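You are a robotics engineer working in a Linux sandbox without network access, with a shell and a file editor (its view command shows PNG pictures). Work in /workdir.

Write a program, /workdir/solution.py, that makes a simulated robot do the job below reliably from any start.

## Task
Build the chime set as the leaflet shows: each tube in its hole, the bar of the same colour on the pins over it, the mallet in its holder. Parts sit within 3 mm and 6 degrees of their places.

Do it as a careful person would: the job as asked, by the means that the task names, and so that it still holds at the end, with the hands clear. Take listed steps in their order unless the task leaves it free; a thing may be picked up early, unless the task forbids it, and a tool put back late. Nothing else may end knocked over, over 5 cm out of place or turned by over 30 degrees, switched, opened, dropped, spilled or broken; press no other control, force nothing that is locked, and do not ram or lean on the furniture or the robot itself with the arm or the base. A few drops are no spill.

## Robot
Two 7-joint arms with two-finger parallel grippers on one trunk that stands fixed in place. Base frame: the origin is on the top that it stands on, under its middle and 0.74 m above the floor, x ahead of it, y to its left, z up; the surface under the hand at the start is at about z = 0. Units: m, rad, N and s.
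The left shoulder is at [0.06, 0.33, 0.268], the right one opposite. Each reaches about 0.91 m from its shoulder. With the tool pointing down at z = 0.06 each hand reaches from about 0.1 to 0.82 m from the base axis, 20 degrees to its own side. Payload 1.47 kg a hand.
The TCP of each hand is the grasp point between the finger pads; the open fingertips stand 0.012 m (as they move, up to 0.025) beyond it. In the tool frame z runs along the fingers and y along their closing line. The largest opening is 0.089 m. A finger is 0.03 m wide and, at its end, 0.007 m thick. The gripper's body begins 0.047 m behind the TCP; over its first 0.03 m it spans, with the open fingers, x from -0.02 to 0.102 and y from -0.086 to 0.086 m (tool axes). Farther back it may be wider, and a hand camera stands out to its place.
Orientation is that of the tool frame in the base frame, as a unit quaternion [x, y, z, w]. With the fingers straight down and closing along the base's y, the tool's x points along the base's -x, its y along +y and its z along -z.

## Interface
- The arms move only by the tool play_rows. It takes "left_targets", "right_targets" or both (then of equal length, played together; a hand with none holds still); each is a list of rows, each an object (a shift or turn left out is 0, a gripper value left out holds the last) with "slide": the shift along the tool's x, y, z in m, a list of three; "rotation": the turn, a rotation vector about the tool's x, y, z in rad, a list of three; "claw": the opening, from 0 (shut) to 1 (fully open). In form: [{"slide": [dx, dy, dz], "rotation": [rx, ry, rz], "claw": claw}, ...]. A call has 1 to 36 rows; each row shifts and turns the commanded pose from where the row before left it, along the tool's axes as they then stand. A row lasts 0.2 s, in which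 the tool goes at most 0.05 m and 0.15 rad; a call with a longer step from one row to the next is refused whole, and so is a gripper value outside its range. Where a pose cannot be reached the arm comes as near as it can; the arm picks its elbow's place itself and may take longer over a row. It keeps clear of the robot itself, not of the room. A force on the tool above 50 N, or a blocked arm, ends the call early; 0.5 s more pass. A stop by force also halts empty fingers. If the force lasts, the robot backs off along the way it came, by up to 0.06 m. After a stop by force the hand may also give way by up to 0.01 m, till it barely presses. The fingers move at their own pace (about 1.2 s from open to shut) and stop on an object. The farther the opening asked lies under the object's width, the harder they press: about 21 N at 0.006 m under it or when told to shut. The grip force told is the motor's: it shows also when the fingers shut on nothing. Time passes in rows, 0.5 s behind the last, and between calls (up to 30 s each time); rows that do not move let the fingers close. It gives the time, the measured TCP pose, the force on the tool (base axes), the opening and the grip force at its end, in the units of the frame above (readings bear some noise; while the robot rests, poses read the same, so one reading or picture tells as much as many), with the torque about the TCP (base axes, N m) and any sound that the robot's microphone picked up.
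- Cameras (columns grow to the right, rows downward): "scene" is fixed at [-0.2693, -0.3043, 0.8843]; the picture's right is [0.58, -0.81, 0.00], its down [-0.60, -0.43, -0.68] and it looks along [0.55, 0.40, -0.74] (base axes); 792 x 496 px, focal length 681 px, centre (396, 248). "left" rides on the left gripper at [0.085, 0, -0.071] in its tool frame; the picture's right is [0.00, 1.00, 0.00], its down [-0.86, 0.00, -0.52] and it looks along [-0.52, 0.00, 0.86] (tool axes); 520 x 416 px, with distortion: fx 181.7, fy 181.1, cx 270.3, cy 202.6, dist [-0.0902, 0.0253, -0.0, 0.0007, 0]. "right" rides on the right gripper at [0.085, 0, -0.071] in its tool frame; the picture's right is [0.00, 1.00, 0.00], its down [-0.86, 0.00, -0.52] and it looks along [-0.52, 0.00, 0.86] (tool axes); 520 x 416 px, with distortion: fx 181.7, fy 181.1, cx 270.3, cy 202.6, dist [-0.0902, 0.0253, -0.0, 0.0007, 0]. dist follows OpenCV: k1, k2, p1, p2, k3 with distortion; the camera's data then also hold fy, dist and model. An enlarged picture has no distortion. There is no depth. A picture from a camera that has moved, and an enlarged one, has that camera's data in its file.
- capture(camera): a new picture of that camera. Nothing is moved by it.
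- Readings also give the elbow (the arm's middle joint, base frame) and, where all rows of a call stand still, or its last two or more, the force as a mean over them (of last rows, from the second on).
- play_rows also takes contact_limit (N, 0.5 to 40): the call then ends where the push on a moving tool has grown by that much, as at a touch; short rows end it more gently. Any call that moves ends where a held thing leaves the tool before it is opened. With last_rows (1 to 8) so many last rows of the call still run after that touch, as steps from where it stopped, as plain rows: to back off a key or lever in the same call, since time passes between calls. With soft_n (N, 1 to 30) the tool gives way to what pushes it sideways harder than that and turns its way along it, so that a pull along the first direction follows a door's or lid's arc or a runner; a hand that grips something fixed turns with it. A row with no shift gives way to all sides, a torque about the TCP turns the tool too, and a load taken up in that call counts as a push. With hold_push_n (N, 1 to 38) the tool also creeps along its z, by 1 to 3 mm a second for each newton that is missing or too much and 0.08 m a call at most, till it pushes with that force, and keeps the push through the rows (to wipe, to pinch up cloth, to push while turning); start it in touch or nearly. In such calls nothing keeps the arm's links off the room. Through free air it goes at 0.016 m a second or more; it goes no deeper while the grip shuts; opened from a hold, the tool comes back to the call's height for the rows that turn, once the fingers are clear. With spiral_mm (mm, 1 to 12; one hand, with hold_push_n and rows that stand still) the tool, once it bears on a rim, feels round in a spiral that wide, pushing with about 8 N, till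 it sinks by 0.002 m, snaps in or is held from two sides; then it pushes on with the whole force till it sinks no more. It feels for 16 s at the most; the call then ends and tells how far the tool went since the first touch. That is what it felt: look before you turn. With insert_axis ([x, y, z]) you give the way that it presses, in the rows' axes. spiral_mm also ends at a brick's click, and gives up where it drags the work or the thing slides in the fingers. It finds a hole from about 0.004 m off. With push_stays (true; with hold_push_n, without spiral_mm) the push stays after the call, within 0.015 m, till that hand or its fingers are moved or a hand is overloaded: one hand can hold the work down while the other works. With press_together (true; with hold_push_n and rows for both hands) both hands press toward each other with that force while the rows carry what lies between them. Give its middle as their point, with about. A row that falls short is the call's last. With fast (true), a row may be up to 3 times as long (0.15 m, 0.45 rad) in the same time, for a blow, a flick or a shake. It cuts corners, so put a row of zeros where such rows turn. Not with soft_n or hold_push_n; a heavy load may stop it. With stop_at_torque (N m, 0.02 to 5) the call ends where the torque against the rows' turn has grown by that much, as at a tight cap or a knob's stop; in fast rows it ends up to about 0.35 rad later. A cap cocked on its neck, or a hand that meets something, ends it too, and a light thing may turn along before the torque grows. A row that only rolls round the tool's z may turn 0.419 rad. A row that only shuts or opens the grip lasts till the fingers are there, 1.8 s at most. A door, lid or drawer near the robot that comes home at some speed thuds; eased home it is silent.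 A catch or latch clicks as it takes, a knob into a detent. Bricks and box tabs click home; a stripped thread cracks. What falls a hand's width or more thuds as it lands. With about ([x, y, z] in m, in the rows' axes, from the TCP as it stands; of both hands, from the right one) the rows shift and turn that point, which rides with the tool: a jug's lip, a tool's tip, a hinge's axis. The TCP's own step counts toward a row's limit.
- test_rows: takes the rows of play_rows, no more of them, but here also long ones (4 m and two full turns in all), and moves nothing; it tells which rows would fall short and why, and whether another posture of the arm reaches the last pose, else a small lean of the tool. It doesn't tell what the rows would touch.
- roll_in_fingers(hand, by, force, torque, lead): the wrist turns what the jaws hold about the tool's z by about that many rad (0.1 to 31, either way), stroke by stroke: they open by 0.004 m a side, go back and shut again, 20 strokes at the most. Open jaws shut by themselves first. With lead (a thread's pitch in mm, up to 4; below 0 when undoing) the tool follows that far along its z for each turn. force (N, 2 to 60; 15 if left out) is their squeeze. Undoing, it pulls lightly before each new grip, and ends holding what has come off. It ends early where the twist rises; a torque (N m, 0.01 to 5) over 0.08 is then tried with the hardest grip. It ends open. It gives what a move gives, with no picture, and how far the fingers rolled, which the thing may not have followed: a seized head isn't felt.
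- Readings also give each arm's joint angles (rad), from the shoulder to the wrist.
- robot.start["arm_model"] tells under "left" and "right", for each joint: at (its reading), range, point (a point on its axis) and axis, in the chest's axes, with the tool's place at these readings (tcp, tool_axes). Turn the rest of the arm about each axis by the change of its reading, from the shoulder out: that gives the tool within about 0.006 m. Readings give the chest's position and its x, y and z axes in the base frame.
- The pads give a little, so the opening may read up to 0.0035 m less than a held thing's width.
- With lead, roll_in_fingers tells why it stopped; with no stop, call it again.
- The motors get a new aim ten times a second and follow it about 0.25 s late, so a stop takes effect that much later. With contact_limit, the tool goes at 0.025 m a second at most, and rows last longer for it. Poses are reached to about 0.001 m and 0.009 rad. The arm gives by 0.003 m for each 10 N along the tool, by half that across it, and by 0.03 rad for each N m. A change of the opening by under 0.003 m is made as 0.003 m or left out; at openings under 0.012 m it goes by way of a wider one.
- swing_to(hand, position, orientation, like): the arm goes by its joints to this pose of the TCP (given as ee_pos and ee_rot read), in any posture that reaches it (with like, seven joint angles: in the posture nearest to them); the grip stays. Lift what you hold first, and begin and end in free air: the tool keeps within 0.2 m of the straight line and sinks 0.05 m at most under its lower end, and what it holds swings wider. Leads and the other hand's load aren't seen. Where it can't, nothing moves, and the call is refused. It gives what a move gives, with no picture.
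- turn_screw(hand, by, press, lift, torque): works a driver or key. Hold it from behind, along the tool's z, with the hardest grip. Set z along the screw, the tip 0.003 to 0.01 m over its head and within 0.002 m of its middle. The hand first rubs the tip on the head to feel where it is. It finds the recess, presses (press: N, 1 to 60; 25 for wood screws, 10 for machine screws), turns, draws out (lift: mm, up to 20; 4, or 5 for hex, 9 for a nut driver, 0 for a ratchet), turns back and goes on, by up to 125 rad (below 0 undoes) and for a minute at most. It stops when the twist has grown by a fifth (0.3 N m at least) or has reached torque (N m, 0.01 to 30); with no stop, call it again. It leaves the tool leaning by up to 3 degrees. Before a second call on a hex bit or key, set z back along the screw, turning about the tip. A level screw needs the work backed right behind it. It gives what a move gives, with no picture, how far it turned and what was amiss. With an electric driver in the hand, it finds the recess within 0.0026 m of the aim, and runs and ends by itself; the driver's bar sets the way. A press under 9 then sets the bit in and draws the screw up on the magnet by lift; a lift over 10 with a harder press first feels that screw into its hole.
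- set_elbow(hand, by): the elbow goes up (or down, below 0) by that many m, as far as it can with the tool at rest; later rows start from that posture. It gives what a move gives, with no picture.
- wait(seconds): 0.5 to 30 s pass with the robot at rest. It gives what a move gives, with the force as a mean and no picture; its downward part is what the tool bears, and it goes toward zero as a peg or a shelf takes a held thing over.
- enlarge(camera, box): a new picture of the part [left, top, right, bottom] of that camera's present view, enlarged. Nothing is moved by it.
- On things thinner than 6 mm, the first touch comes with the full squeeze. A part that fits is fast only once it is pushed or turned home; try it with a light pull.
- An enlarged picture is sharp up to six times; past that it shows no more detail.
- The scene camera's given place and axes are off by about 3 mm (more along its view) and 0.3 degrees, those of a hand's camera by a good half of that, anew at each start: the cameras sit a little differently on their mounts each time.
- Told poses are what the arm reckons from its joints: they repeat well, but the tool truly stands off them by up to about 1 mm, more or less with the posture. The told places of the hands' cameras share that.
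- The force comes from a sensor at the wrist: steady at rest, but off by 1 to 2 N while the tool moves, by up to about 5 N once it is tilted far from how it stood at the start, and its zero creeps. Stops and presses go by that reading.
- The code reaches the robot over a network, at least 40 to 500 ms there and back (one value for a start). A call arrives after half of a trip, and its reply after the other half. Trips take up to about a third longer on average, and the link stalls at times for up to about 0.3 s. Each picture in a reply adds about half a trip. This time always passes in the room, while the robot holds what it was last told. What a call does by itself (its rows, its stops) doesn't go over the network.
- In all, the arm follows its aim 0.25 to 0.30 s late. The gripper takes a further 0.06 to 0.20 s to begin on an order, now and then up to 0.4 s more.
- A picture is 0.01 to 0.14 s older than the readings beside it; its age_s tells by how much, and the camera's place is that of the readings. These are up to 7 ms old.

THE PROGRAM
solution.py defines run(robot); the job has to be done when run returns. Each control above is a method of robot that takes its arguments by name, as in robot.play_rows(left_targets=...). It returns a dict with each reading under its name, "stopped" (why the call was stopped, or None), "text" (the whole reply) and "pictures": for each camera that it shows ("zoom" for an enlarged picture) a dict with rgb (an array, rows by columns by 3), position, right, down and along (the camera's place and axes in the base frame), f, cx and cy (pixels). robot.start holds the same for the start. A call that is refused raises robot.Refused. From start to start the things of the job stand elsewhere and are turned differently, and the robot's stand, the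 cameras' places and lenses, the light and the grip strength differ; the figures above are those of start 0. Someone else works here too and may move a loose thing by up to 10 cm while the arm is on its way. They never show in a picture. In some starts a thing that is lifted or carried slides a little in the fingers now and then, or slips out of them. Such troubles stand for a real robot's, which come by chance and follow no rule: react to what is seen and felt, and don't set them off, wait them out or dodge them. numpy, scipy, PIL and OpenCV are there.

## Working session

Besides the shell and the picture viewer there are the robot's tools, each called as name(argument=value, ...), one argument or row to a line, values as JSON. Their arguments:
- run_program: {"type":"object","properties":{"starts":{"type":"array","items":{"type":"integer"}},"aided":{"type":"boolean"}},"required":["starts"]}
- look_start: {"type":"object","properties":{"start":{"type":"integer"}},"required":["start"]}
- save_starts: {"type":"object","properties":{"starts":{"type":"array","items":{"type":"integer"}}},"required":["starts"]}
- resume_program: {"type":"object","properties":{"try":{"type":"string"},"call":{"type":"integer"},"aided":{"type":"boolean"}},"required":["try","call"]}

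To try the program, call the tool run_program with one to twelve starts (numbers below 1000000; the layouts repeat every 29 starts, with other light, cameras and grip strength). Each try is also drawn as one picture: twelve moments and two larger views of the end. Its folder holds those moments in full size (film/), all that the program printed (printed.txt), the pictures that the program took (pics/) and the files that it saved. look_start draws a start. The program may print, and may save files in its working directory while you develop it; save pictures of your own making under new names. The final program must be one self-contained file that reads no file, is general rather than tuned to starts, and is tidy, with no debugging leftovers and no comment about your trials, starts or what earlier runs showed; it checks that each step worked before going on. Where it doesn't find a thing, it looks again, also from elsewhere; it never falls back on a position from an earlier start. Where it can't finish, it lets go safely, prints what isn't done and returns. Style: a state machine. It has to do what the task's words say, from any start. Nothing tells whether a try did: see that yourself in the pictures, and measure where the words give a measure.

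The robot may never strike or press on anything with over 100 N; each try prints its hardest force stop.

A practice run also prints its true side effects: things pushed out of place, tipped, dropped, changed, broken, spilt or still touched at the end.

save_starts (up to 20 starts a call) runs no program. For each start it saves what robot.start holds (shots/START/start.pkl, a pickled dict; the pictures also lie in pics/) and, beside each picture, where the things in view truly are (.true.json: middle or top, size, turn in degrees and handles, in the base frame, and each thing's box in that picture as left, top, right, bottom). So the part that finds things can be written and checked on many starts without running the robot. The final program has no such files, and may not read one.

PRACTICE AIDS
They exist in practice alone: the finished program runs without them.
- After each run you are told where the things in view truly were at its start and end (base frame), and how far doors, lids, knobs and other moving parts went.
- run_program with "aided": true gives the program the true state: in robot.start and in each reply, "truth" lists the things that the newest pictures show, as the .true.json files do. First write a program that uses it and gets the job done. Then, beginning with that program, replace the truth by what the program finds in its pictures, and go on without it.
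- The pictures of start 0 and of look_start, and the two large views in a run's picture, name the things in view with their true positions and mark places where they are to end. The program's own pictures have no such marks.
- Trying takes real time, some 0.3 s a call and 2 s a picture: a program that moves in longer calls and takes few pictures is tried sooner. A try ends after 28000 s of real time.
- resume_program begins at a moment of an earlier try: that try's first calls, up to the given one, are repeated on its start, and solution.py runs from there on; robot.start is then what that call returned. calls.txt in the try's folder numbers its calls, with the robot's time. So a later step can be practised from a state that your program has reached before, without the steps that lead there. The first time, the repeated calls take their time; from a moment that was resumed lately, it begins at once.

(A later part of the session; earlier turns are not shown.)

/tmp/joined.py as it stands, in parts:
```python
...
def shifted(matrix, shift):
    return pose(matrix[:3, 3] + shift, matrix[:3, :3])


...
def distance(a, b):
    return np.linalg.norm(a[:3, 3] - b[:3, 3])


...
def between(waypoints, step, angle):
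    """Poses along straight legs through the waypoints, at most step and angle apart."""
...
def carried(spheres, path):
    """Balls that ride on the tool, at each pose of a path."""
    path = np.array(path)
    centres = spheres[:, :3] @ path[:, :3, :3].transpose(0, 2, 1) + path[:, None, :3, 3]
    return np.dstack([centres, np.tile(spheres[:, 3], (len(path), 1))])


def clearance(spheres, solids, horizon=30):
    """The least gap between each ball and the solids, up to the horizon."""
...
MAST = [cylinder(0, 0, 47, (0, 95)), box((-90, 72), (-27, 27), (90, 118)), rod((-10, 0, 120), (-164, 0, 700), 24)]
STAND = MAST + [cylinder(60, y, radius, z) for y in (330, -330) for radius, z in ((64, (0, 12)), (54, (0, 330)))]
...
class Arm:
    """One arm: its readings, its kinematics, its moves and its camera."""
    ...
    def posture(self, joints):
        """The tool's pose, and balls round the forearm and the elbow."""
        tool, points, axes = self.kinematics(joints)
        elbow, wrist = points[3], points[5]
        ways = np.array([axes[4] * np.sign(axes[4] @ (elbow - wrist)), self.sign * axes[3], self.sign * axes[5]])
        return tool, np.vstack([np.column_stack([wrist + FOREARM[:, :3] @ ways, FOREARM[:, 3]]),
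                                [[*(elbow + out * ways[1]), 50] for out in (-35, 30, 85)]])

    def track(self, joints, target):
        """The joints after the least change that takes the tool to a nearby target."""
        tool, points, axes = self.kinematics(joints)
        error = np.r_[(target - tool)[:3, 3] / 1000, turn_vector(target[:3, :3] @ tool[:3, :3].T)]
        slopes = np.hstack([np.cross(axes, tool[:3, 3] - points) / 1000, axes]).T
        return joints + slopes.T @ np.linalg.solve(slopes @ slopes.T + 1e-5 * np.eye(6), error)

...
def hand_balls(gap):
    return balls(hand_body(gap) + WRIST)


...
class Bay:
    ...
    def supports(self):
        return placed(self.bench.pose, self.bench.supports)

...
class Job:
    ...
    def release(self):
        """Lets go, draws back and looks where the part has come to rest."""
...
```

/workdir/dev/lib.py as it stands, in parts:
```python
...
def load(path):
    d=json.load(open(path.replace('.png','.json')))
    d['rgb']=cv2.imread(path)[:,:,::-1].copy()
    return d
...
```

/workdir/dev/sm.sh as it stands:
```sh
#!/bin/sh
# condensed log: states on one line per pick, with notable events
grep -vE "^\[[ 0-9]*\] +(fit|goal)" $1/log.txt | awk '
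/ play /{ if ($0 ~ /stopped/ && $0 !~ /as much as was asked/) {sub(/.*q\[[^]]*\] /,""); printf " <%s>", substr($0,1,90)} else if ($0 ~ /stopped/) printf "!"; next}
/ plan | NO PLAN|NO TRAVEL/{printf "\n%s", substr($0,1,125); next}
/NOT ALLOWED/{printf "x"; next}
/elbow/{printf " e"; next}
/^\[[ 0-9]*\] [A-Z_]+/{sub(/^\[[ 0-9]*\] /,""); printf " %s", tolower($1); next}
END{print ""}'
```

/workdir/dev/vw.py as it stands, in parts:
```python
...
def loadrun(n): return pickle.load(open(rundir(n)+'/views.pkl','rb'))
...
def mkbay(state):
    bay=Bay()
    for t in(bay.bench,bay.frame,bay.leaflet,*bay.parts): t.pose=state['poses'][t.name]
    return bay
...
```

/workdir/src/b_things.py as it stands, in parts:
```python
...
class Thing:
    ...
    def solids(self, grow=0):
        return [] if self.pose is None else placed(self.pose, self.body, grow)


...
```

```bash
cd /workdir; cat > dev/sq.sh <<'EOF'
#!/bin/sh
# like sm.sh but without uneventful picks; repeated NO TRAVEL lines are folded
/workdir/dev/sm.sh $1 | sed -E 's/approach grasp carry align lower!? release( e)? choose/OK/; s/ [0-9.]+s / /; s/x{4,}/xxxx/g; s/stopped in row [0-9]+ \([a-z ]+\): //g; s/; the commanded pose is now[^>]*//g' | grep -vE "seat at.* OKx*$" | awk '/NO TRAVEL|NO PLAN/{k=substr($0,13,50); if (k in seen) next; seen[k]=1} {print}'
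EOF
for k in 21 28 24 25 23 19 27 16; do echo == $k; dev/sq.sh runs/016_start$k | cut -c1-260 | head -24; done; grep -m3 "NOT ALLOWED" runs/016_start21/log.txt | cut -c1-400;  grep -A4 -m1 -B6 "NO TRAVEL" runs/016_start21/log.txt | cut -c1-400
```

```text
== 21
 find_frame survey e choose
[ 257  192]   plan yellow tube right lay down at[ 134.2 -219.6   32.3] [179 -26   0] w30/42 c0.9 OK
[ 288  228]   plan yellow tube right stand up at[ 186.4 -128.    44.2] [180  27   0] w30/42 c0.9 OK
[ 329  260]   NO TRAVEL right [ 247.8 -257.5  100.2] [121 -61  -1] [ 1.3 -0.2 -1.6  2.7  0.5  1.3  0.4] -> [ 280. -478.  340.
[ 583  260]   NO PLAN yellow tube [ 213.5 -196.4   70.8] z[-0.4  0.7 57.3] yaw-60.0 261.5s
[ 702  390]   NO PLAN orange bar [283.8 319.8  27. ] z[ 0.   0.1 57.3] yaw-0.4 0.1s
[ 708  390]   NO PLAN green bar [284.2 363.8  27. ] z[ 0.   0.  57.3] yaw-0.3 5.6s
[ 713  390]   NO PLAN red bar [284.3 407.9  27. ] z[ 0.   0.  57.3] yaw-0.3 5.3s
[ 720  390]   NO PLAN blue bar [284.6 452.   27. ] z[-0.1 -0.1 57.3] yaw-0.4 6.9s
[ 744  414]   NO PLAN orange bar [283.7 319.6  27. ] z[ 0.1  0.1 57.3] yaw-0.4 0.1s
[ 750  414]   NO PLAN green bar [284.1 363.7  27. ] z[-0.   0.  57.3] yaw-0.3 6.6s
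[ 757  414]   NO PLAN red bar [284.3 407.7  27. ] z[ 0.   0.  57.3] yaw-0.3 6.9s
[ 766  414]   NO PLAN blue bar [284.6 451.7  27. ] z[-0.1 -0.1 57.3] yaw-0.4 8.5s
[ 794  414]   NO PLAN green bar [284.2 363.7  27. ] z[ 0.1  0.1 57.3] yaw-0.4 5.6s
[ 800  414]   NO PLAN red bar [284.3 407.7  27. ] z[-0.   0.  57.3] yaw-0.3 5.5s
[ 831  414]   NO PLAN green bar [284.  363.7  27. ] z[-0.   0.  57.3] yaw-0.3 5.0s
[ 837  414]   NO PLAN red bar [284.3 407.7  27. ] z[ 0.  -0.  57.3] yaw-0.4 5.8s
[ 875  414]   NO PLAN mallet [ 337.9 -219.9  177. ] z[-0.2  0.1 57.3] yaw-0.2 7.1s
[ 920  526]   NO PLAN mallet [283.2 141.1  98.3] z[36.3 44.2  2.7] yaw50.6 1.9s
[ 946  551]   NO PLAN mallet [371.  309.5  23.7] z[57.2  0.4  2.7] yaw0.4 0.1s
[ 966  551]   NO PLAN mallet [412.3 724.5  11.8] z[57.2 -2.5  2.6] yaw-2.5 0.0s
== 28
 find_frame survey choose
[  85   60]   plan orange tube right seat at[361.5 -21.7  89. ] [-120    0    0] w30/42 c0.0 approach grasp carry <the held thing left the tool> recover choose
[ 290  222]   plan green tube right lay down at[ 432.9 -203.9   30.5] [ 84 -11  -4] w48/60 c1.7 approach grasp carry <the held thing left the tool> recover choose
[ 325  249]   plan green tube right stand up at[ 295.4 -146.7   44.2] [-122  -33    0] w30/42 c2.1 OK
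[ 373  283]   NO TRAVEL right [ 249.7 -120.8   88.2] [-90  50   0] [ 1.9 -1.9 -1.4  2.9  1.6 -1.  -3.1] -> [ 280. -478.  340.
[ 396  283]   plan green tube right stand up at[250.8 -78.9  71. ] [-120    0    0] w30/42 c0.0 OK
[ 429  331]   NO TRAVEL right [250.6 -75.3 130.4] [-120    0    1] [ 3.  -0.3 -1.9  2.2  2.8 -0.9 -2.9] -> [ 280. -478.  340.
[ 443  331]   plan green tube right stand up at[252.2 -76.6  70.9] [-120    0    0] w30/42 c0.0 OK
[ 475  367]   NO TRAVEL right [250.7 -76.9 130.5] [-120    0    1] [ 2.9 -0.3 -1.8  2.2  2.7 -0.9 -2.8] -> [ 280. -478.  340.
[ 490  367]   plan green tube right stand up at[253.1 -77.   70.9] [-120    0    0] w30/42 c0.0 OK
[ 516  404]   NO TRAVEL right [252.5 -74.1 127.6] [-120   -2    0] [ 3.  -0.4 -1.9  2.2  2.7 -0.9 -2.8] -> [ 280. -478.  340.
[ 526  404]   plan green tube right stand up at[251.9 -77.1  70.9] [-120    0    0] w30/42 c0.0 OK
[ 558  439]   NO TRAVEL right [249.7 -76.1 130.8] [-120    0    1] [ 3.  -0.3 -1.9  2.2  2.8 -0.9 -2.8] -> [ 280. -478.  340.
[ 573  439]   plan green tube right stand up at[250.7 -76.1  70.9] [-120    0    0] w30/42 c0.0 OK
[ 601  478]   NO TRAVEL right [249.6 -76.7 130.7] [-120    0    1] [ 2.9 -0.3 -1.8  2.2  2.7 -0.9 -2.8] -> [ 280. -478.  340.
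[ 615  478]   plan green tube right stand up at[249.  -75.6  70.9] [-120    0    0] w30/42 c0.0 OK
[ 646  517]   NO TRAVEL right [249.6 -76.8 130.3] [-120    0    1] [ 3.  -0.3 -1.8  2.2  2.7 -0.9 -2.8] -> [ 280. -478.  340.
[ 659  517]   plan green tube right stand up at[250.7 -76.5  70.9] [-120    0    0] w30/42 c0.0 OK
[ 694  556]   NO TRAVEL right [250.1 -76.6 130.2] [-120    0    0] [ 3.  -0.3 -1.9  2.2  2.8 -0.9 -2.8] -> [ 280. -478.  340.
[ 705  556]   plan green tube right stand up at[252.  -77.1  70.9] [-120    0    0] w30/42 c0.0 OK
[ 734  592]   NO PLAN orange bar [285.8 368.7  27. ] z[ 0.   0.  57.3] yaw-0.0 0.1s
[ 734  592]   NO TRAVEL right [249.3 -76.9 130.4] [-120    1    0] [ 2.9 -0.3 -1.8  2.2  2.7 -0.9 -2.8] -> [ 280. -478.  340.
[ 739  592]   NO PLAN red bar [285.8 456.7  27. ] z[-0.  -0.  57.3] yaw-0.0 5.3s
[ 743  592]   NO PLAN blue bar [285.8 500.8  27. ] z[-0.  -0.1 57.3] yaw-0.0 4.5s
== 24
 find_frame survey e choose
[ 100   64]   plan orange tube right seat at[ 254.7 -111.1   89. ] [-135    0    0] w30/42 c0.0 approach grasp carry align lower! align lower release choose
[ 327  224]   plan green tube right lay down at[ 355.2 -263.1   31.8] [168  11  15] w25/37 c2.6 approach recover choosexxxx
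[ 394  256]   plan green tube right lay down at[ 387.8 -271.8   32. ] [-13 -11 -15] w30/42 c1.7 OKxxxx
[ 474  315]   plan green tube right stand up at[ 139.  -177.5   43.3] [ -2 -48   0] w30/42 c1.7 approach grasp carry <the held thing left the tool> recover choosexxxx
[ 533  362]   plan green tube right stand up at[  84.6 -175.    30.6] [176  56   0] w30/42 c1.9 approach recover choosexxxx
[ 577  392]   plan green tube right stand up at[  84.4 -175.4   30.6] [177  56   0] w30/42 c1.9 approach recover choosexxxx
[ 619  422]   plan green tube right stand up at[  84.2 -176.    30.6] [178  56   0] w30/42 c1.9 approach recover choosexxxx
[ 665  452]   plan green tube right stand up at[  84.4 -175.6   30.6] [178  56   0] w30/42 c1.9 approach recover choosexxxx
[ 717  482]   plan green tube right stand up at[  84.  -175.3   30.6] [176  56   0] w30/42 c1.9 approach recover choosexxxx
[ 764  513]   plan green tube right stand up at[  84.6 -175.3   30.6] [177  56   0] w30/42 c1.9 approach recover choosexxxx
[ 810  545]   plan green tube right stand up at[  84.5 -176.1   30.6] [178  56   0] w30/42 c1.9 approach recover choose
[ 823  563]   NO PLAN orange bar [235.5 269.7  27. ] z[-0.1 -0.  57.3] yaw0.1 0.1s
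[ 942  670]   NO PLAN orange bar [235.7 269.6  27. ] z[-0.   0.  57.3] yaw0.1 choose
[ 946  670]   NO PLAN orange bar [235.7 269.6  27. ] z[-0.  -0.  57.3] yaw0.1 choose
[ 950  670]   NO PLAN orange bar [235.7 269.6  27. ] z[-0.1 -0.  57.3] yaw0.1 choose e
[ 959  683]   plan mallet right seat at[ 289.8 -269.4  186.2] [-165    0    0] w24/36 c0.0 OK check finish e
== 25
 find_frame survey e choose
[ 286  209]   plan green tube left lay down at[165.9 207.5  31.7] [-43   4  15] w25/37 c2.4 OK
[ 338  263]   plan green tube left stand up at[ 215.9 -149.5   44.2] [ 91 -34   0] w30/42 c1.2 OK
[ 458  345]   NO PLAN yellow tube [ 125.2 -249.4   15.8] z[-57.2   0.1   3.3] yaw-0.1 choosexxxx
[ 508  374]   plan yellow tube left lay down at[ 136.  -249.6   32.3] [180 -26   0] w30/42 c0.9 OKxxxx
[ 552  437]   plan yellow tube right stand up at[ 184.7 -125.5   44.2] [-180   27    0] w30/42 c0.9 approach grasp carry align carry align lower! release e choose
[ 622  513]   NO PLAN orange bar [283.8 319.6  27. ] z[-0.1 -0.1 57.3] yaw0.0 0.1s
[ 766  661]   plan yellow bar left seat at[283.7 495.6  44.7] [180   0   0] w26/38 c0.0 OK e
[ 804  704]   plan mallet right seat at[ 338.5 -219.8  186.2] [-165    0    0] w24/36 c0.0 approach grasp carry align lower! align lower release choose straighten release choose straighten release choose straighten release choose check finish e
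== 23
 find_frame survey choose
[ 157  132]   plan red tube right seat at[ 133.8 -117.1   85.9] [-105    0    0] w30/42 c0.0 approach grasp carry align carry put_aside! recover choose
[ 284  239]   plan blue tube right lay down at[133.3 -18.1  32.7] [161  -5   0] w30/42 c0.2 approach grasp carry <the held thing left the tool> recover choose
[ 309  264]   plan blue tube right stand up at[233.7 -88.6  44.5] [164 -25   0] w30/42 c0.9 OK
[ 368  327]   NO PLAN orange bar [283.8 319.3  27. ] z[ 0.   0.  57.3] yaw-0.2 e
[ 521  498]   plan mallet right seat at[ 338.2 -219.3  186.2] [-165    0    0] w24/36 c0.0 OK straighten release choose straighten release choose straighten release choose check finish
== 19
 find_frame survey e choose
[ 225  184]   plan yellow tube right stand up at[ 223.3 -327.9   32.3] [ 83 -27   0] w30/42 c0.9 OK
[ 291  246]   NO PLAN orange bar [285.5 319.6  27. ] z[ 0.   0.1 57.3] yaw-0.0 e
[ 446  405]   plan mallet right seat at[ 341.1 -218.7  186.2] [-165    0    0] w24/36 c0.0 OK check choose straighten release choose straighten release choose straighten release choose straighten release choose straighten release choose check choose check choo
== 27
 find_frame survey choose
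[ 225  173]   plan green tube right lay down at[ 405.8 -114.9   32.3] [-175    4    0] w25/37 c1.5 approach grasp! recover choosexx
[ 262  196]   plan green tube right lay down at[ 405.7 -115.    32.4] [ 5 -4  0] w25/37 c1.4 OK
[ 296  241]   plan green tube right stand up at[ 200.6 -127.9   44.3] [  0 -26   0] w30/42 c0.9 approach grasp carry align carry align lower release e choose
[ 361  303]   NO PLAN orange bar [285.8 318.3  27. ] z[ 0.  -0.1 57.3] yaw-0.1 e
[ 501  458]   plan mallet right seat at[ 341.1 -219.8  186.2] [-165    0    0] w24/36 c0.0 OK check finish
== 16
 find_frame survey choose
[ 194  150]   plan red tube right stand up at[ 102.2 -149.6   32.2] [ -3 -28   0] w30/42 c1.0 OK
[ 262  207]   NO PLAN orange bar [284.2 269.7  27. ] z[-0.1 -0.1 57.3] yaw0.0 e
[ 409  345]   plan mallet right seat at[ 338.6 -269.7  186.2] [-165    0    0] w24/36 c0.0 OK check finish
[ 240  192]     NOT ALLOWED right [ 204.6 -217.2   69.4] [-60 -60   0] right hand would fall short: row 3, 4, 5, 6, 7 (row 3: joint 2, 4 at its end (1 is at the shoulder); short by 0.017 m and 0.0 rad; another posture of the arm reaches the last pose)
[ 241  192]     NOT ALLOWED right [ 204.8 -182.2   69.4] [-60 -60   0] right hand would fall short: row 3, 4, 5, 6, 7, 9, 10 (row 3: joint 2, 4 at its end (1 is at the shoulder); short by 0.017 m and 0.0 rad; another posture of the arm reaches the last pose)
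[ 316  255]     play right n1  -> [ 222.2 -212.    70.7] [121.1 -60.6  -1.4] gap33.2 F[ 0.4  0.  -0.2] q[ 1.2 -1.1 -1.8  2.8 -0.5  1.1  1.3] 
[ 318  256]     play right n1  -> [ 222.2 -212.    70.7] [121.1 -60.6  -1.4] gap38.0 F[ 0.5  0.3 -0.1] q[ 1.2 -1.1 -1.8  2.8 -0.5  1.1  1.3] 
[ 320  258]     play right n4  -> [ 248.3 -257.9  100. ] [121.  -60.4  -1.4] gap38.0 F[ 0.3  0.2 -0.3] q[ 1.1 -1.2 -1.7  2.7 -0.4  1.3  1.2] 
[ 321  260]     elbow [ 1.1 -1.2 -1.7  2.7 -0.4  1.3  1.2] -> [ 1.3 -0.2 -1.6  2.7  0.5  1.3  0.4] [-0.5  0.4  0.2]
[ 322  260]     fit v38 yellow tube q0.87 n74 [ 213.5 -196.4   70.8] z[-0.4  0.7 57.3] yaw-60.0 d[0.5 0.  0.8]
[ 322  260] CHOOSE yellow tube
[ 329  260]   NO TRAVEL right [ 247.8 -257.5  100.2] [121 -61  -1] [ 1.3 -0.2 -1.6  2.7  0.5  1.3  0.4] -> [ 280. -478.  340.] [90  0  0]
[ 330  260]   NO TRAVEL right [ 247.8 -257.5  100.2] [121 -61  -1] [ 1.3 -0.2 -1.6  2.7  0.5  1.3  0.4] -> [ 280. -478.  340.] [90  0  0]
[ 330  260]   NO TRAVEL right [ 247.8 -257.5  100.2] [121 -61  -1] [ 1.3 -0.2 -1.6  2.7  0.5  1.3  0.4] -> [ 280. -478.  340.] [90  0  0]
[ 330  260]   NO TRAVEL right [ 247.8 -257.5  100.2] [121 -61  -1] [ 1.3 -0.2 -1.6  2.7  0.5  1.3  0.4] -> [ 280. -478.  340.] [90  0  0]
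[ 331  260]   NO TRAVEL right [ 247.8 -257.5  100.2] [121 -61  -1] [ 1.3 -0.2 -1.6  2.7  0.5  1.3  0.4] -> [ 280. -478.  340.] [90  0  0]
```

```bash
cd /workdir; cat > dev/st.py <<'EOF'
from vw import *
def restore(run,i):
    V,S=loadrun(run); s=S[i]; bay=mkbay(s); k=int(run.split('.')[1])%29
    class Rb: start=pickle.load(open(f'/workdir/shots/{k}/start.pkl','rb'))
    arms={side:Arm(Rb,side) for side in('left','right')}
    for side,a in arms.items(): a.tool,a.joints,a.gap,a.bias=s['arms'][side]; a.aim=a.tool
    return bay,arms,V,S
def blame(bay,spheres,part=None):
    out=[]
    for name,sol in [(t.name,t.solids()) for t in(bay.bench,bay.frame,bay.leaflet,*bay.parts) if t is not part]+[('supports',bay.supports()),('mast',MAST),('stand',STAND[3:])]:
        if sol:
            g=clearance(spheres,sol).min()
            if g<14: out.append(f'{name}:{g:.0f}')
    return out
EOF
cat > /tmp/a.py <<'EOF'
import sys; sys.path.insert(0,'/workdir/dev')
from st import *
for run,idx in (('16.21',6),('16.28',7)):
    bay,arms,V,S=restore(run,idx); a=arms['right']; print(run,len(S),a.tool[:3,3],a.joints,a.limits.T)
    print(blame(bay,a.posture(a.joints)[1]), blame(bay,carried(hand_balls(38),[a.tool])))
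    j=a.joints
    for t in between([a.tool,shifted(a.tool,250*Z)],25,1):
        j=a.track(j,t); tool,sp=a.posture(j); print(t[:3,3],j,round(distance(tool,t)),blame(bay,sp),blame(bay,carried(hand_balls(38),[t])))
EOF
python3 /tmp/a.py
```

```text
16.21 18 [ 247.8 -257.5  100.2] [ 1.27 -0.15 -1.63  2.7   0.5   1.33  0.38] [[-3.35 -2.02 -3.35 -0.35 -3.05 -1.66 -3.05]
 [ 3.35  2.06  3.35  3.46  3.05  3.11  3.05]]
[] ['bench:7']
[ 247.8 -257.5  100.2] [ 1.28 -0.16 -1.65  2.69  0.5   1.33  0.39] 0 [] ['bench:7']
[ 247.8 -257.5  125.2] [ 0.87  0.06 -1.21  2.68  0.64  1.51  0.28] 19 [] ['bench:7']
[ 247.8 -257.5  150.2] [ 0.93 -0.49 -1.34  2.73  0.33  1.3   0.67] 16 [] ['bench:7']
[ 247.8 -257.5  175.2] [ 0.74 -0.57 -1.12  2.7   0.26  1.43  0.81] 6 [] ['bench:7']
[ 247.8 -257.5  200.2] [ 0.72 -0.63 -1.07  2.67  0.28  1.5   0.86] 2 [] ['bench:7']
[ 247.8 -257.5  225.2] [ 0.68 -0.68 -1.01  2.64  0.29  1.56  0.92] 1 [] ['bench:7']
[ 247.8 -257.5  250.2] [ 0.66 -0.72 -0.96  2.61  0.31  1.61  0.98] 1 [] ['bench:7']
[ 247.8 -257.5  275.2] [ 0.65 -0.75 -0.92  2.57  0.33  1.66  1.04] 1 [] ['bench:7']
[ 247.8 -257.5  300.2] [ 0.64 -0.78 -0.88  2.52  0.36  1.71  1.09] 1 [] ['bench:7']
[ 247.8 -257.5  325.2] [ 0.64 -0.8  -0.84  2.47  0.38  1.76  1.14] 1 [] ['bench:7']
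[ 247.8 -257.5  350.2] [ 0.65 -0.81 -0.82  2.42  0.41  1.8   1.19] 1 [] ['bench:7']
16.28 24 [ 249.7 -120.8   88.2] [ 1.85 -1.86 -1.41  2.94  1.6  -1.02 -3.06] [[-3.35 -2.02 -3.35 -0.35 -3.05 -1.66 -3.05]
 [ 3.35  2.06  3.35  3.46  3.05  3.11  3.05]]
[] []
[ 249.7 -120.8   88.2] [ 1.85 -1.86 -1.41  2.94  1.6  -1.02 -3.06] 0 [] []
[ 249.7 -120.8  113.2] [ 1.9  -1.86 -1.28  2.93  1.69 -1.06 -3.02] 2 [] []
[ 249.7 -120.8  138.2] [ 1.96 -1.86 -1.15  2.91  1.78 -1.08 -2.97] 2 [] []
[ 249.7 -120.8  163.2] [ 2.01 -1.83 -1.03  2.88  1.86 -1.11 -2.93] 2 [] []
[ 249.7 -120.8  188.2] [ 2.07 -1.8  -0.92  2.84  1.94 -1.13 -2.9 ] 2 [] []
[ 249.7 -120.8  213.2] [ 2.12 -1.76 -0.83  2.79  2.01 -1.15 -2.87] 2 [] []
[ 249.7 -120.8  238.2] [ 2.16 -1.72 -0.75  2.74  2.07 -1.17 -2.85] 2 [] []
[ 249.7 -120.8  263.2] [ 2.2  -1.67 -0.68  2.68  2.12 -1.19 -2.84] 2 [] []
[ 249.7 -120.8  288.2] [ 2.24 -1.62 -0.63  2.61  2.16 -1.21 -2.83] 2 [] []
[ 249.7 -120.8  313.2] [ 2.27 -1.57 -0.58  2.54  2.2  -1.24 -2.82] 2 ['bench:14'] []
[ 249.7 -120.8  338.2] [ 2.3  -1.52 -0.54  2.46  2.23 -1.26 -2.82] 2 ['bench:9'] []
```

```bash
cd /workdir; for k in 23 24 28; do echo == $k; grep -B7 -A1 "held thing left" runs/016_start$k/log.txt | cut -c1-210; done
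```

```text
== 23
[ 288  245] GRASP blue tube
[ 289  247]     play right n2  -> [135.5 -19.2  61.5] [160.9  -4.9   0.1] gap42.0 F[0.2 0.3 0.4] q[ 0.6 -0.2  0.8  2.8  0.4  0.6  1.3] 
[ 291  249]     play right n6 6 -> [134.  -18.8  35.7] [160.9  -4.9   0.1] gap42.0 F[0.1 0.  0.2] q[ 0.5 -0.1  0.8  2.8  0.4  0.4  1.4] 
[ 292  250]     play right n1 6 -> [132.9 -18.5  32.1] [160.9  -4.9   0.1] gap42.0 F[ 0.2 -0.1  0. ] q[ 0.5 -0.1  0.8  2.8  0.3  0.4  1.4] 
[ 293  252]     play right n1  -> [133.1 -18.4  32.3] [161.   -4.7  -0.3] gap30.0 F[0.1 0.1 0.5] q[ 0.5 -0.1  0.8  2.8  0.3  0.4  1.4] 
[ 295  254]     play right n4  -> [136.3 -19.2  70.6] [160.8  -4.9   0. ] gap30.0 F[ 0.2 -0.1  0. ] q[ 0.6 -0.3  0.8  2.8  0.5  0.6  1.3] 
[ 295  254] CARRY blue tube
[ 299  257]     play right n18  -> [ 188.7 -102.2   70.4] [-124.1   -4.8   -0.3] gap0.0 F[-0.1  0.2  0.3] q[ 0.7 -0.4  0.4  2.9  0.2  0.7 -0.1] stopped in row 12 (right hand): the held thing left the tool; the 
[ 299  257] RECOVER blue tube
== 24
[ 482  332] GRASP green tube
[ 483  333]     play right n2  -> [ 115.7 -178.2   61.9] [ -1.9 -48.6   0.1] gap42.2 F[2.  0.1 0.5] q[ 2.  -0.4  0.2  3.1 -0.7  1.1 -0.4] 
[ 485  335]     play right n6 6 -> [ 135.5 -177.4   45.5] [ -2.2 -48.5   0.3] gap42.2 F[1.9 0.5 0.7] q[ 1.9 -0.3  0.2  3.1 -0.8  1.  -0.4] 
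[ 486  336]     play right n1 6 -> [ 137.6 -177.7   43.1] [ -1.7 -48.2  -0.1] gap42.2 F[1.9 0.6 0.9] q[ 1.8 -0.3  0.2  3.1 -0.9  1.  -0.4] 
[ 487  338]     play right n1  -> [ 137.7 -177.9   43.1] [ -1.7 -48.1  -0.1] gap30.4 F[1.6 0.6 1.2] q[ 1.8 -0.3  0.2  3.1 -0.9  1.  -0.4] 
[ 490  340]     play right n5  -> [ 114.8 -176.1   70.7] [ -2.1 -48.8  -0. ] gap30.4 F[1.9 0.7 0.4] q[ 2.  -0.4  0.2  3.1 -0.7  1.1 -0.5] 
[ 490  340] CARRY green tube
[ 491  341]     play right n14  -> [ 115.  -176.    72.5] [ -2.2 -48.8   0.1] gap0.0 F[2.1 0.4 0.7] q[ 2.  -0.4  0.2  3.1 -0.7  1.1 -0.5] stopped in row 1 (right hand): the held thing left the tool; the command
[ 491  341] RECOVER green tube
== 28
[  91   70] GRASP orange tube
[  92   72]     play right n2  -> [360.8 -21.8 119.1] [-120.1   -0.1    0.1] gap43.6 F[0.3 0.2 0.1] q[ 0.6  0.   0.2  2.3 -0.   0.8 -0.2] 
[  94   74]     play right n6 6 -> [361.8 -21.9  91.4] [-120.1   -0.1    0.1] gap43.6 F[0.3 0.  0.1] q[ 0.6  0.1  0.2  2.4 -0.   0.7 -0.2] 
[  95   75]     play right n1 6 -> [360.5 -21.3  89.2] [-120.1   -0.1    0.1] gap43.6 F[0.2 0.1 0.2] q[ 0.6  0.1  0.2  2.4 -0.   0.7 -0.2] 
[  98   76]     play right n1  -> [360.8 -21.7  89.5] [-120.     0.3   -0.2] gap29.6 F[0.  0.1 0.4] q[ 0.6  0.1  0.2  2.4 -0.   0.7 -0.2] 
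[ 102   78]     play right n4  -> [360.7 -21.9 127. ] [-120.     0.4   -0.2] gap29.6 F[0.2 0.  0. ] q[ 0.5  0.   0.2  2.3  0.   0.8 -0.3] 
[ 102   78] CARRY orange tube
[ 104   79]     play right n14  -> [360.8 -21.5 134.3] [-120.     0.4   -0.2] gap0.0 F[0.2 0.  0. ] q[ 0.5 -0.   0.2  2.3  0.   0.8 -0.3] stopped in row 1 (right hand): the held thing left the tool; the command
[ 104   79] RECOVER orange tube
--
[ 295  230] GRASP green tube
[ 298  233]     play right n2  -> [ 429.1 -210.8   60.1] [ 82.8 -11.6  -4.1] gap60.0 F[ 0.1  0.2 -0.2] q[ 0.3 -0.  -0.   2.7  0.4  0.4  1.6] 
[ 300  235]     play right n6 6 -> [ 432.  -204.5   34.3] [ 82.8 -11.6  -4.1] gap60.0 F[0.2 0.6 0. ] q[ 0.3  0.1 -0.   2.6  0.5  0.3  1.5] 
[ 301  236]     play right n1 6 -> [ 432.  -204.5   31.2] [ 82.8 -11.2  -3.8] gap60.0 F[ 0.1  0.5 -0.1] q[ 0.3  0.1 -0.   2.6  0.5  0.3  1.5] 
[ 303  238]     play right n1  -> [ 432.  -204.5   31.3] [ 82.8 -11.2  -3.8] gap48.0 F[0.2 0.5 0. ] q[ 0.3  0.1 -0.   2.6  0.5  0.3  1.5] 
[ 306  240]     play right n4  -> [ 430.1 -210.9   68.3] [ 82.8 -11.6  -4.3] gap48.0 F[-0.1  0.3 -0.2] q[ 0.3 -0.  -0.   2.6  0.4  0.4  1.6] 
[ 306  240] CARRY green tube
[ 317  246]     play right n54  -> [ 260.4 -173.2  189.4] [162.1  -8.5  -4.7] gap22.0 F[ 0.2  0.1 -0.2] q[ 0.8 -0.7 -0.2  2.8  0.   1.1  0.9] stopped in row 22 (right hand): the held thing left the tool; the co
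[ 317  246] RECOVER green tube
```

```bash
cd /workdir; for k in 19 23; do echo == $k; sed -n '/plan mallet/,$p' runs/016_start$k/log.txt | grep -E "mallet q|frame q|STRAIGHTEN|RELEASE|goal|gap2|bias|gap3[0-9]" | cut -c1-150 | head -48; done
```

```text
== 19
[ 448  410]     play right n20  -> [ 340.7 -218.   247.3] [-164.9    0.1    0.4] gap34.7 F[ 0.5 -0.2 -0.1] q[ 0.4 -0.6 -0.   2.5 -0.   1.2  0.1] 
[ 449  410]     fit v59 mallet q0.94 n64 [ 341.3 -219.3  177. ] z[-0.2 -0.  57.3] yaw0.0 d[ 0.1 -0.6 -0. ]
[ 451  412]     play right n3  -> [ 341.4 -219.1  216.9] [-164.9    0.2   -0.4] gap34.7 F[ 0.3 -0.2  0.1] q[ 0.4 -0.6 -0.   2.6 -0.   1.1  0.1] 
[ 452  414]     play right n6 6 -> [ 341.1 -219.4  189. ] [-164.9    0.3    0.2] gap34.7 F[ 0.3 -0.4 -0.4] q[ 0.4 -0.6 -0.   2.7 -0.   1.   0.1] 
[ 452  415]     play right n1 6 -> [ 341.3 -219.1  185.4] [-164.9    0.3    0.2] gap34.7 F[ 0.6 -0.4  0.1] q[ 0.4 -0.5 -0.   2.7 -0.   1.   0.1] 
[ 454  416]     play right n1  -> [ 341.3 -219.1  185.5] [-164.9    0.3    0.2] gap23.7 F[ 0.7 -0.4  0.3] q[ 0.4 -0.5 -0.   2.7 -0.   1.   0.1] 
[ 456  419]     play right n8  -> [ 341.2 -219.2  265.2] [-164.9   -0.2   -0.1] gap23.7 F[ 0.5 -0.5 -0.6] q[ 0.4 -0.6 -0.   2.5 -0.   1.3  0.1] 
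[ 458  422]     play right n10  -> [335.1 -32.  280.8] [179.8   0.1  -0. ] gap23.7 F[ 0.4 -0.4 -0.2] q[ 0.5 -0.3  0.3  2.1  0.1  1.2  0.8] 
[ 459  422]     fit v60 mallet q0.90 n87 [335.  -30.4 272.1] z[ 0.3  0.6 57.3] yaw-15.3 d[-0.1  1.6  0.5]
[ 459  422]     fit v60 frame q0.84 n24 [286.9 138.7  86.6] z[ 0.  -0.  57.3] yaw0.0 d[ 1.5  0.  -0.1]
[ 459  422]   goal seat [337.1 -12.  230.3] [-180.     0.4   -0.6] rise 50 held [-0.1 -1.6  8.7] z[  0.4  -0.6 -57.3] yaw15.1
[ 460  424]     play right n3  -> [336.7 -12.4 274.4] [180.    0.2  -0.7] gap23.7 F[ 0.6 -0.5 -0.4] q[ 0.5 -0.2  0.3  2.1  0.1  1.2  0.8] 
[ 462  425]     play right n2 6 -> [337.5 -11.9 269.6] [180.    0.2  -0.7] gap23.7 F[ 0.4 -0.4 -0.1] q[ 0.5 -0.2  0.3  2.1  0.1  1.2  0.8] 
[ 462  426]     play right n2 6 -> [337.8 -12.  266. ] [180.    0.5  -0.3] gap23.7 F[ 0.4 -0.4 -0.2] q[ 0.5 -0.2  0.3  2.1  0.1  1.2  0.8] 
[ 467  431]     play right n18 7 -> [337.5 -11.7 230.9] [180.    0.5  -0.3] gap23.7 F[ 0.3 -0.3  2.6] q[ 0.5 -0.2  0.4  2.2  0.1  1.1  0.8] 
[ 468  432]     play right n1  -> [337.5 -11.7 230.9] [180.    0.5  -0.3] gap23.7 F[ 0.3 -0.3  2.6] q[ 0.5 -0.2  0.4  2.2  0.1  1.1  0.8] 
[ 469  433]     play right n1  -> [337.4 -11.8 230.9] [180.    0.5  -0.3] gap23.7 F[0.3 0.  0.5] q[ 0.5 -0.2  0.4  2.2  0.1  1.1  0.8] 
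[ 469  433] RELEASE mallet
[ 471  434]     play right n1  -> [337.4 -11.8 230.9] [180.    0.5  -0.3] gap26.0 F[ 0.3 -0.3  0.1] q[ 0.5 -0.2  0.4  2.2  0.1  1.1  0.8] 
[ 473  436]     play right n1  -> [337.4 -11.8 230.9] [180.    0.5  -0.3] gap32.0 F[ 0.3 -0.4  0.1] q[ 0.5 -0.2  0.4  2.2  0.1  1.1  0.8] 
[ 474  437]     play right n4  -> [337.3 -12.7 291.7] [180.    0.5  -0.3] gap32.0 F[ 0.4 -0.2 -0.7] q[ 0.5 -0.2  0.3  2.1  0.1  1.3  0.8] 
[ 475  437]     fit v61 mallet q0.94 n66 [339.  -13.2 221.6] z[ 0.  -1.1 57.3] yaw-15.1 d[ 2.  -2.9  0. ]
[ 476  440]     play right n5  -> [276.6  89.4 310.4] [180.   -0.   -0.1] gap32.0 F[ 1.  -0.1  0. ] q[ 0.6 -0.   0.5  1.8  0.   1.3  1.1] 
[ 482  440]     fit v67 mallet q0.94 n68 [339.3 -13.8 221.6] z[ 0.5 -1.3 57.3] yaw-13.2 d[ 0.3 -0.6  0. ]
[ 482  440] STRAIGHTEN mallet
[ 484  445]     play right n9  -> [336.9 -11.  290.7] [-147.1    0.2   -0.3] gap32.0 F[0.3 0.1 0.5] q[ 0.5 -0.2  0.3  2.1  0.1  1.3  0.2] 
[ 489  452]     play right n1  -> [337.3 -10.6 230.9] [-147.1    0.3   -0.3] gap32.0 F[ 0.2 -0.2 -0.1] q[ 0.5 -0.2  0.3  2.2  0.1  1.1  0.2] 
[ 490  454]     play right n1  -> [337.3 -10.5 230.9] [-147.1    0.3   -0.3] gap26.9 F[ 0.1 -0.1 -0.1] q[ 0.5 -0.2  0.3  2.2  0.1  1.1  0.2] 
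[ 492  456]     play right n1  -> [337.3 -10.5 230.9] [-147.1    0.3   -0.3] gap23.7 F[ 0.1 -0.3  0.1] q[ 0.5 -0.2  0.3  2.2  0.1  1.1  0.2] 
[ 492  456] RELEASE mallet
[ 494  457]     play right n1  -> [337.3 -10.5 230.9] [-147.1    0.3   -0.3] gap26.0 F[ 0.2 -0.2  0. ] q[ 0.5 -0.2  0.3  2.2  0.1  1.1  0.2] 
[ 495  458]     play right n1  -> [337.3 -10.5 230.9] [-147.1    0.3   -0.3] gap32.0 F[ 0.3 -0.1 -0.1] q[ 0.5 -0.2  0.3  2.2  0.1  1.1  0.2] 
[ 497  460]     play right n4  -> [337.2 -10.8 290.6] [-147.2    0.3   -0.3] gap32.0 F[ 0.6 -0.3 -0.1] q[ 0.5 -0.2  0.3  2.1  0.1  1.3  0.2] 
[ 497  460]     fit v68 mallet q0.91 n68 [331.9  -8.1 221.6] z[-0.9  1.2 57.3] yaw0.0 d[-5.1  2.2  0. ]
[ 497  460] STRAIGHTEN mallet
[ 499  463]     play right n7  -> [336.8 -10.7 291.4] [-113.4   -0.1   -0.1] gap32.0 F[ 0.3 -0.4 -0.6] q[ 0.5 -0.2  0.3  2.1  0.1  1.3 -0.4] 
[ 504  470]     play right n1  -> [337.2 -10.2 230.5] [-113.5    0.4    0.1] gap31.5 F[ 0.2  0.1 -0.3] q[ 0.5 -0.2  0.3  2.2  0.1  1.1 -0.3] 
[ 506  472]     play right n1  -> [337.2 -10.2 230.5] [-113.5    0.4    0.1] gap26.9 F[ 0.3  0.  -0.3] q[ 0.5 -0.2  0.3  2.2  0.1  1.1 -0.3] 
[ 508  474]     play right n1  -> [337.2 -10.2 230.5] [-113.5    0.4    0.1] gap23.7 F[ 0.3  0.  -0.2] q[ 0.5 -0.2  0.3  2.2  0.1  1.1 -0.3] 
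[ 508  474] RELEASE mallet
[ 509  475]     play right n1  -> [337.2 -10.2 230.4] [-113.5    0.4    0.1] gap25.5 F[ 0.3  0.  -0.3] q[ 0.5 -0.2  0.3  2.2  0.1  1.1 -0.3] 
[ 511  477]     play right n1  -> [337.2 -10.2 230.4] [-113.5    0.4    0.1] gap32.0 F[ 0.3  0.  -0.3] q[ 0.5 -0.2  0.3  2.2  0.1  1.1 -0.3] 
[ 512  478]     play right n4  -> [336.9 -10.6 290.1] [-113.6    0.4    0.1] gap31.5 F[ 0.8 -0.5 -0.6] q[ 0.5 -0.2  0.3  2.1  0.1  1.3 -0.4] 
[ 512  478]     fit v69 mallet q0.94 n66 [334.2  -6.4 221.6] z[-1.4  0.7 57.3] yaw-0.0 d[-2.9  3.9  0. ]
[ 512  478] STRAIGHTEN mallet
[ 514  481]     play right n6  -> [337.2  -9.7 291.2] [-143.8   -0.3    0. ] gap31.5 F[ 0.5 -0.4 -0.4] q[ 0.5 -0.2  0.3  2.1  0.1  1.3  0.2] 
[ 519  488]     play right n1  -> [337.2 -10.5 231.1] [-143.7   -0.3    0. ] gap31.5 F[ 0.5 -0.2 -0.2] q[ 0.5 -0.2  0.3  2.2  0.1  1.1  0.2] 
[ 520  490]     play right n1  -> [337.2 -10.5 231. ] [-143.7   -0.3    0. ] gap26.9 F[ 0.4 -0.1 -0.2] q[ 0.5 -0.2  0.3  2.2  0.1  1.1  0.2] 
== 23
[ 524  503]     play right n20  -> [ 337.1 -218.6  246.1] [-165.1   -0.     0. ] gap34.8 F[0.5 0.2 0.1] q[ 0.4 -0.6 -0.   2.5 -0.   1.2  0.1] 
[ 525  503]     fit v68 mallet q0.92 n64 [ 338.7 -219.6  176.9] z[-0.1  0.  57.3] yaw-0.1 d[ 0.5 -0.3 -0. ]
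[ 526  505]     play right n3  -> [ 338.2 -219.6  216.4] [-165.1   -0.     0. ] gap34.8 F[ 0.2 -0.1  0.4] q[ 0.4 -0.6 -0.   2.6 -0.   1.1  0.1] 
[ 527  507]     play right n6 6 -> [ 338.5 -219.6  189.6] [-165.1   -0.     0. ] gap34.8 F[0.1 0.  0.3] q[ 0.4 -0.6 -0.   2.7 -0.   1.   0.1] 
[ 528  508]     play right n1 6 -> [ 338.6 -219.5  186.2] [-164.9    0.6    0.2] gap34.8 F[0.  0.1 0.3] q[ 0.4 -0.6 -0.   2.7 -0.   1.   0.1] 
[ 529  510]     play right n1  -> [ 338.7 -219.6  186.3] [-164.9    0.7    0.2] gap23.5 F[0.3 0.  0.6] q[ 0.4 -0.6 -0.   2.7 -0.   1.   0.1] 
[ 531  512]     play right n8  -> [ 339.1 -219.2  264.2] [-165.1   -0.1    0.1] gap23.5 F[ 0.1  0.1 -0.3] q[ 0.4 -0.6 -0.   2.5 -0.   1.3  0.1] 
[ 534  516]     play right n10  -> [332.7 -32.8 281.1] [179.8   0.    0.1] gap23.5 F[0.1 0.1 0. ] q[ 0.5 -0.3  0.3  2.1  0.1  1.2  0.8] 
[ 535  516]     fit v69 mallet q0.88 n88 [332.6 -32.2 272.3] z[ 0.3  0.3 57.3] yaw-15.3 d[-0.1  0.6  0.4]
[ 535  516]     fit v69 frame q0.88 n23 [284.4 138.5  86.6] z[ 0.  -0.  57.3] yaw-0.2 d[ 0.1  0.3 -0. ]
[ 535  516]   goal seat [333.8 -11.4 230.4] [179.8   0.3  -0.2] rise 50 held [-0.1 -0.6  8.8] z[  0.3  -0.2 -57.3] yaw15.1
[ 536  518]     play right n3  -> [333.6 -11.4 274.3] [179.8   0.3  -0.2] gap23.5 F[0. 0. 0.] q[ 0.5 -0.2  0.4  2.1  0.1  1.2  0.8] 
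[ 537  519]     play right n2 6 -> [334.3 -11.4 269.5] [179.8   0.3  -0.2] gap23.5 F[0.2 0.2 0.2] q[ 0.5 -0.2  0.4  2.1  0.1  1.2  0.8] 
[ 538  520]     play right n2 6 -> [334.4 -11.5 266.2] [179.8   0.3  -0.2] gap23.5 F[0.3 0.2 0.2] q[ 0.5 -0.2  0.4  2.1  0.1  1.2  0.8] 
[ 541  525]     play right n18 7 -> [334.  -11.  231.2] [179.8   0.3  -0.2] gap23.5 F[-0.1 -0.3  3.9] q[ 0.5 -0.2  0.4  2.2  0.1  1.1  0.8] 
[ 543  526]     play right n1  -> [334.2 -11.  231.2] [179.8   0.3  -0.2] gap23.5 F[ 0.1 -0.2  2.8] q[ 0.5 -0.2  0.4  2.2  0.1  1.1  0.8] 
[ 544  527]     play right n1  -> [333.3 -11.4 231.1] [179.8   0.3  -0.3] gap23.5 F[0.1 0.5 0.8] q[ 0.5 -0.2  0.4  2.2  0.1  1.1  0.8] 
[ 544  527] RELEASE mallet
[ 546  528]     play right n1  -> [333.4 -11.5 231. ] [179.8   0.3  -0.3] gap25.5 F[ 0.   0.2 -0.1] q[ 0.5 -0.2  0.4  2.2  0.1  1.1  0.8] 
[ 548  530]     play right n1  -> [333.4 -11.5 231. ] [179.8   0.3  -0.3] gap31.5 F[0.  0.  0.1] q[ 0.5 -0.2  0.4  2.2  0.1  1.1  0.8] 
[ 549  532]     play right n4  -> [333.2 -11.8 291.4] [179.7   0.5  -0.3] gap31.5 F[0.2 0.  0.1] q[ 0.5 -0.2  0.4  2.1  0.1  1.3  0.8] 
[ 550  532]     fit v70 mallet q0.92 n66 [335.9  -6.7 221.6] z[ 0.1  1.3 57.3] yaw-15.3 d[ 2.2  4.1 -0. ]
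[ 550  532] STRAIGHTEN mallet
[ 552  535]     play right n8  -> [333.6 -10.1 291.2] [152.2   0.    0.1] gap31.5 F[0.2 0.1 0.3] q[ 0.4 -0.2  0.4  2.1  0.1  1.3  1.3] 
[ 557  543]     play right n1  -> [333.8 -10.3 230.3] [151.8   0.    0.1] gap31.5 F[0.2 0.1 0.4] q[ 0.4 -0.2  0.4  2.2  0.1  1.1  1.3] 
[ 558  545]     play right n1  -> [333.8 -10.4 230.4] [151.8   0.    0.1] gap26.7 F[0.1 0.  0.3] q[ 0.4 -0.2  0.4  2.2  0.1  1.1  1.3] 
[ 561  547]     play right n1  -> [333.8 -10.4 230.4] [151.8   0.    0.1] gap23.5 F[0.2 0.  0.5] q[ 0.4 -0.2  0.4  2.2  0.1  1.1  1.3] 
[ 561  547] RELEASE mallet
[ 563  548]     play right n1  -> [333.8 -10.4 230.4] [151.8   0.    0.1] gap25.5 F[ 0.2 -0.1  0.4] q[ 0.4 -0.2  0.4  2.2  0.1  1.1  1.3] 
[ 564  550]     play right n1  -> [333.8 -10.4 230.4] [151.8   0.    0.1] gap31.5 F[0.1 0.  0.3] q[ 0.4 -0.2  0.4  2.2  0.1  1.1  1.3] 
[ 565  551]     play right n4  -> [333.3 -11.4 290.9] [151.8  -0.    0. ] gap31.5 F[0.2 0.  0.3] q[ 0.4 -0.2  0.4  2.1  0.1  1.3  1.3] 
[ 566  551]     fit v71 mallet q0.84 n66 [337.2 -13.9 221.6] z[-0.2 -0.5 57.3] yaw-0.3 d[ 3.4 -3.2 -0. ]
[ 566  551] STRAIGHTEN mallet
[ 568  556]     play right n14  -> [333.6 -10.9 291. ] [-132.8   -0.    -0.3] gap31.5 F[0.2 0.  0.1] q[ 0.5 -0.2  0.3  2.1  0.1  1.3 -0. ] 
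[ 574  564]     play right n1  -> [334.4 -10.9 230.5] [-132.8   -0.1    0.3] gap31.5 F[ 0.1 -0.3  0.2] q[ 0.5 -0.2  0.3  2.2  0.1  1.1 -0. ] 
[ 576  565]     play right n1  -> [334.4 -10.9 230.5] [-132.8   -0.1    0.3] gap26.7 F[0.2 0.  0.4] q[ 0.5 -0.2  0.3  2.2  0.1  1.1 -0. ] 
[ 578  567]     play right n1  -> [334.4 -10.9 230.5] [-132.8   -0.1    0.3] gap23.5 F[0.1 0.1 0.4] q[ 0.5 -0.2  0.3  2.2  0.1  1.1 -0. ] 
[ 578  567] RELEASE mallet
[ 580  569]     play right n1  -> [334.4 -10.9 230.5] [-132.8   -0.1    0.3] gap25.5 F[0.  0.1 0.3] q[ 0.5 -0.2  0.3  2.2  0.1  1.1 -0. ] 
[ 581  570]     play right n1  -> [334.4 -10.9 230.5] [-132.8   -0.1    0.3] gap31.5 F[0.3 0.  0.3] q[ 0.5 -0.2  0.3  2.2  0.1  1.1 -0. ] 
[ 583  572]     play right n4  -> [333.5 -11.3 290.4] [-132.8    0.1    0.3] gap31.5 F[ 0.  -0.1  0. ] q[ 0.5 -0.2  0.3  2.1  0.1  1.3 -0. ] 
[ 584  572]     fit v72 mallet q0.93 n66 [329.9  -8.  221.6] z[-1.1  1.  57.3] yaw-0.2 d[-3.9  2.8  0. ]
[ 584  572] STRAIGHTEN mallet
[ 585  574]     play right n3  -> [333.1 -10.9 291.1] [-125.7    0.1   -0.2] gap31.5 F[0.  0.  0.4] q[ 0.5 -0.2  0.3  2.1  0.1  1.3 -0.1] 
[ 591  582]     play right n1  -> [333.9 -10.1 230.7] [-126.1   -0.1    0.1] gap31.5 F[0.  0.  0.3] q[ 0.5 -0.2  0.3  2.2  0.1  1.1 -0.1] 
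[ 592  584]     play right n1  -> [333.9 -10.1 230.7] [-126.1   -0.1    0.1] gap26.7 F[0.1 0.  0.2] q[ 0.5 -0.2  0.3  2.2  0.1  1.1 -0.1] 
[ 594  586]     play right n1  -> [333.9 -10.1 230.7] [-126.1   -0.1    0.1] gap23.5 F[ 0.1 -0.1  0.4] q[ 0.5 -0.2  0.3  2.2  0.1  1.1 -0.1] 
[ 594  586] RELEASE mallet
```

```bash
cd /workdir; ls runs/016_start19 runs/016_start19/film | head -40; for d in runs/01[1-46]_start*; do echo -n "$d: "; sed -n '/plan mallet/,$p' $d/log.txt | grep -E "mallet q.* 22[01]\.[0-9]\]" | sed -E 's/.*n[0-9]+ \[ *([-0-9.]+) +([-0-9.]+) .*/(\1,\2)/' | tr '\n' ' '; grep "bias" $d/log.txt | sed -E 's/.*frame (\[[^]]*\]).*/frame \1/'; done
```

```text
runs/016_start19:
calls.txt
film
film.png
log.txt
pics
printed.txt
solution.py
views.pkl

runs/016_start19/film:
00_0s.png
01_28s.png
02_56s.png
03_79s.png
04_102s.png
05_135s.png
06_180s.png
07_227s.png
08_288s.png
09_357s.png
10_441s.png
11_542s.png
runs/011_start0: runs/011_start1: runs/012_start0: runs/013_start1: (285.8,-11.1) frame [234.5 136.3  86.6]
runs/013_start3: (281.5,-5.) (281.6,-5.1) (281.7,-5.1) frame [235.  138.9  86.6]
runs/013_start4: (334.4,40.1) (334.8,39.7) frame [283.9 188.2  86.6]
runs/013_start5: (329.1,-7.6) (329.5,-7.9) frame [284.7 137.6  86.7]
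runs/014_start0: (334.1,40.7) (334.1,40.) frame [284.8 189.2  86.7]
runs/014_start11: (335.6,-116.3) (334.9,-115.5) (336.1,-109.9) (336.,-109.9) (328.9,-113.3) (329.1,-113.2) (333.,-113.7) (333.2,-113.9) frame [283.7  37.2  86.8]
runs/014_start13: (336.6,-16.3) (336.7,-16.8) (333.5,-13.5) (334.,-14.1) frame [284.6 136.2  86.8]
runs/014_start15: frame [283.4 137.5  87.3]
runs/014_start2: (278.2,-6.6) (278.9,-7.3) (276.5,-11.7) (277.4,-12.3) (274.8,-11.3) (275.5,-11.8) (281.5,-11.9) (281.7,-12.8) frame [232.2 137.5  86.7]
runs/014_start6: (335.,-13.1) (334.9,-13.7) frame [285.1 136.4  86.7]
runs/014_start7: (335.2,-9.9) (335.2,-10.2) frame [285.  139.2  86.7]
runs/014_start9: (335.3,-10.9) (335.7,-10.7) frame [284.3 140.   86.9]
runs/016_start16: (337.,-60.9) (337.1,-61.8) frame [284.5  88.6  86.8]
runs/016_start19: (339.,-13.2) (339.3,-13.8) (331.9,-8.1) (334.2,-6.4) (340.,-14.) (332.1,-8.4) (334.1,-14.5) (334.7,-14.2) (334.6,-14.2) frame [286.9 138.7  86.6]
runs/016_start21: frame [284.3 138.5  86.7]
runs/016_start23: (335.9,-6.7) (337.2,-13.9) (329.9,-8.) (334.3,-11.5) (334.5,-12.) frame [284.4 138.5  86.6]
runs/016_start24: (285.8,-59.7) (286.1,-60.3) frame [236.2  89.1  86.5]
runs/016_start25: (337.9,-14.3) (328.8,-14.9) (337.,-15.) (335.5,-12.3) (335.2,-12.5) frame [283.6 138.8  86.8]
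runs/016_start27: (334.3,-10.7) (334.9,-10.9) frame [286.2 137.9  86.9]
runs/016_start28: (348.,34.1) frame [286.9 187.7  86.8]
```

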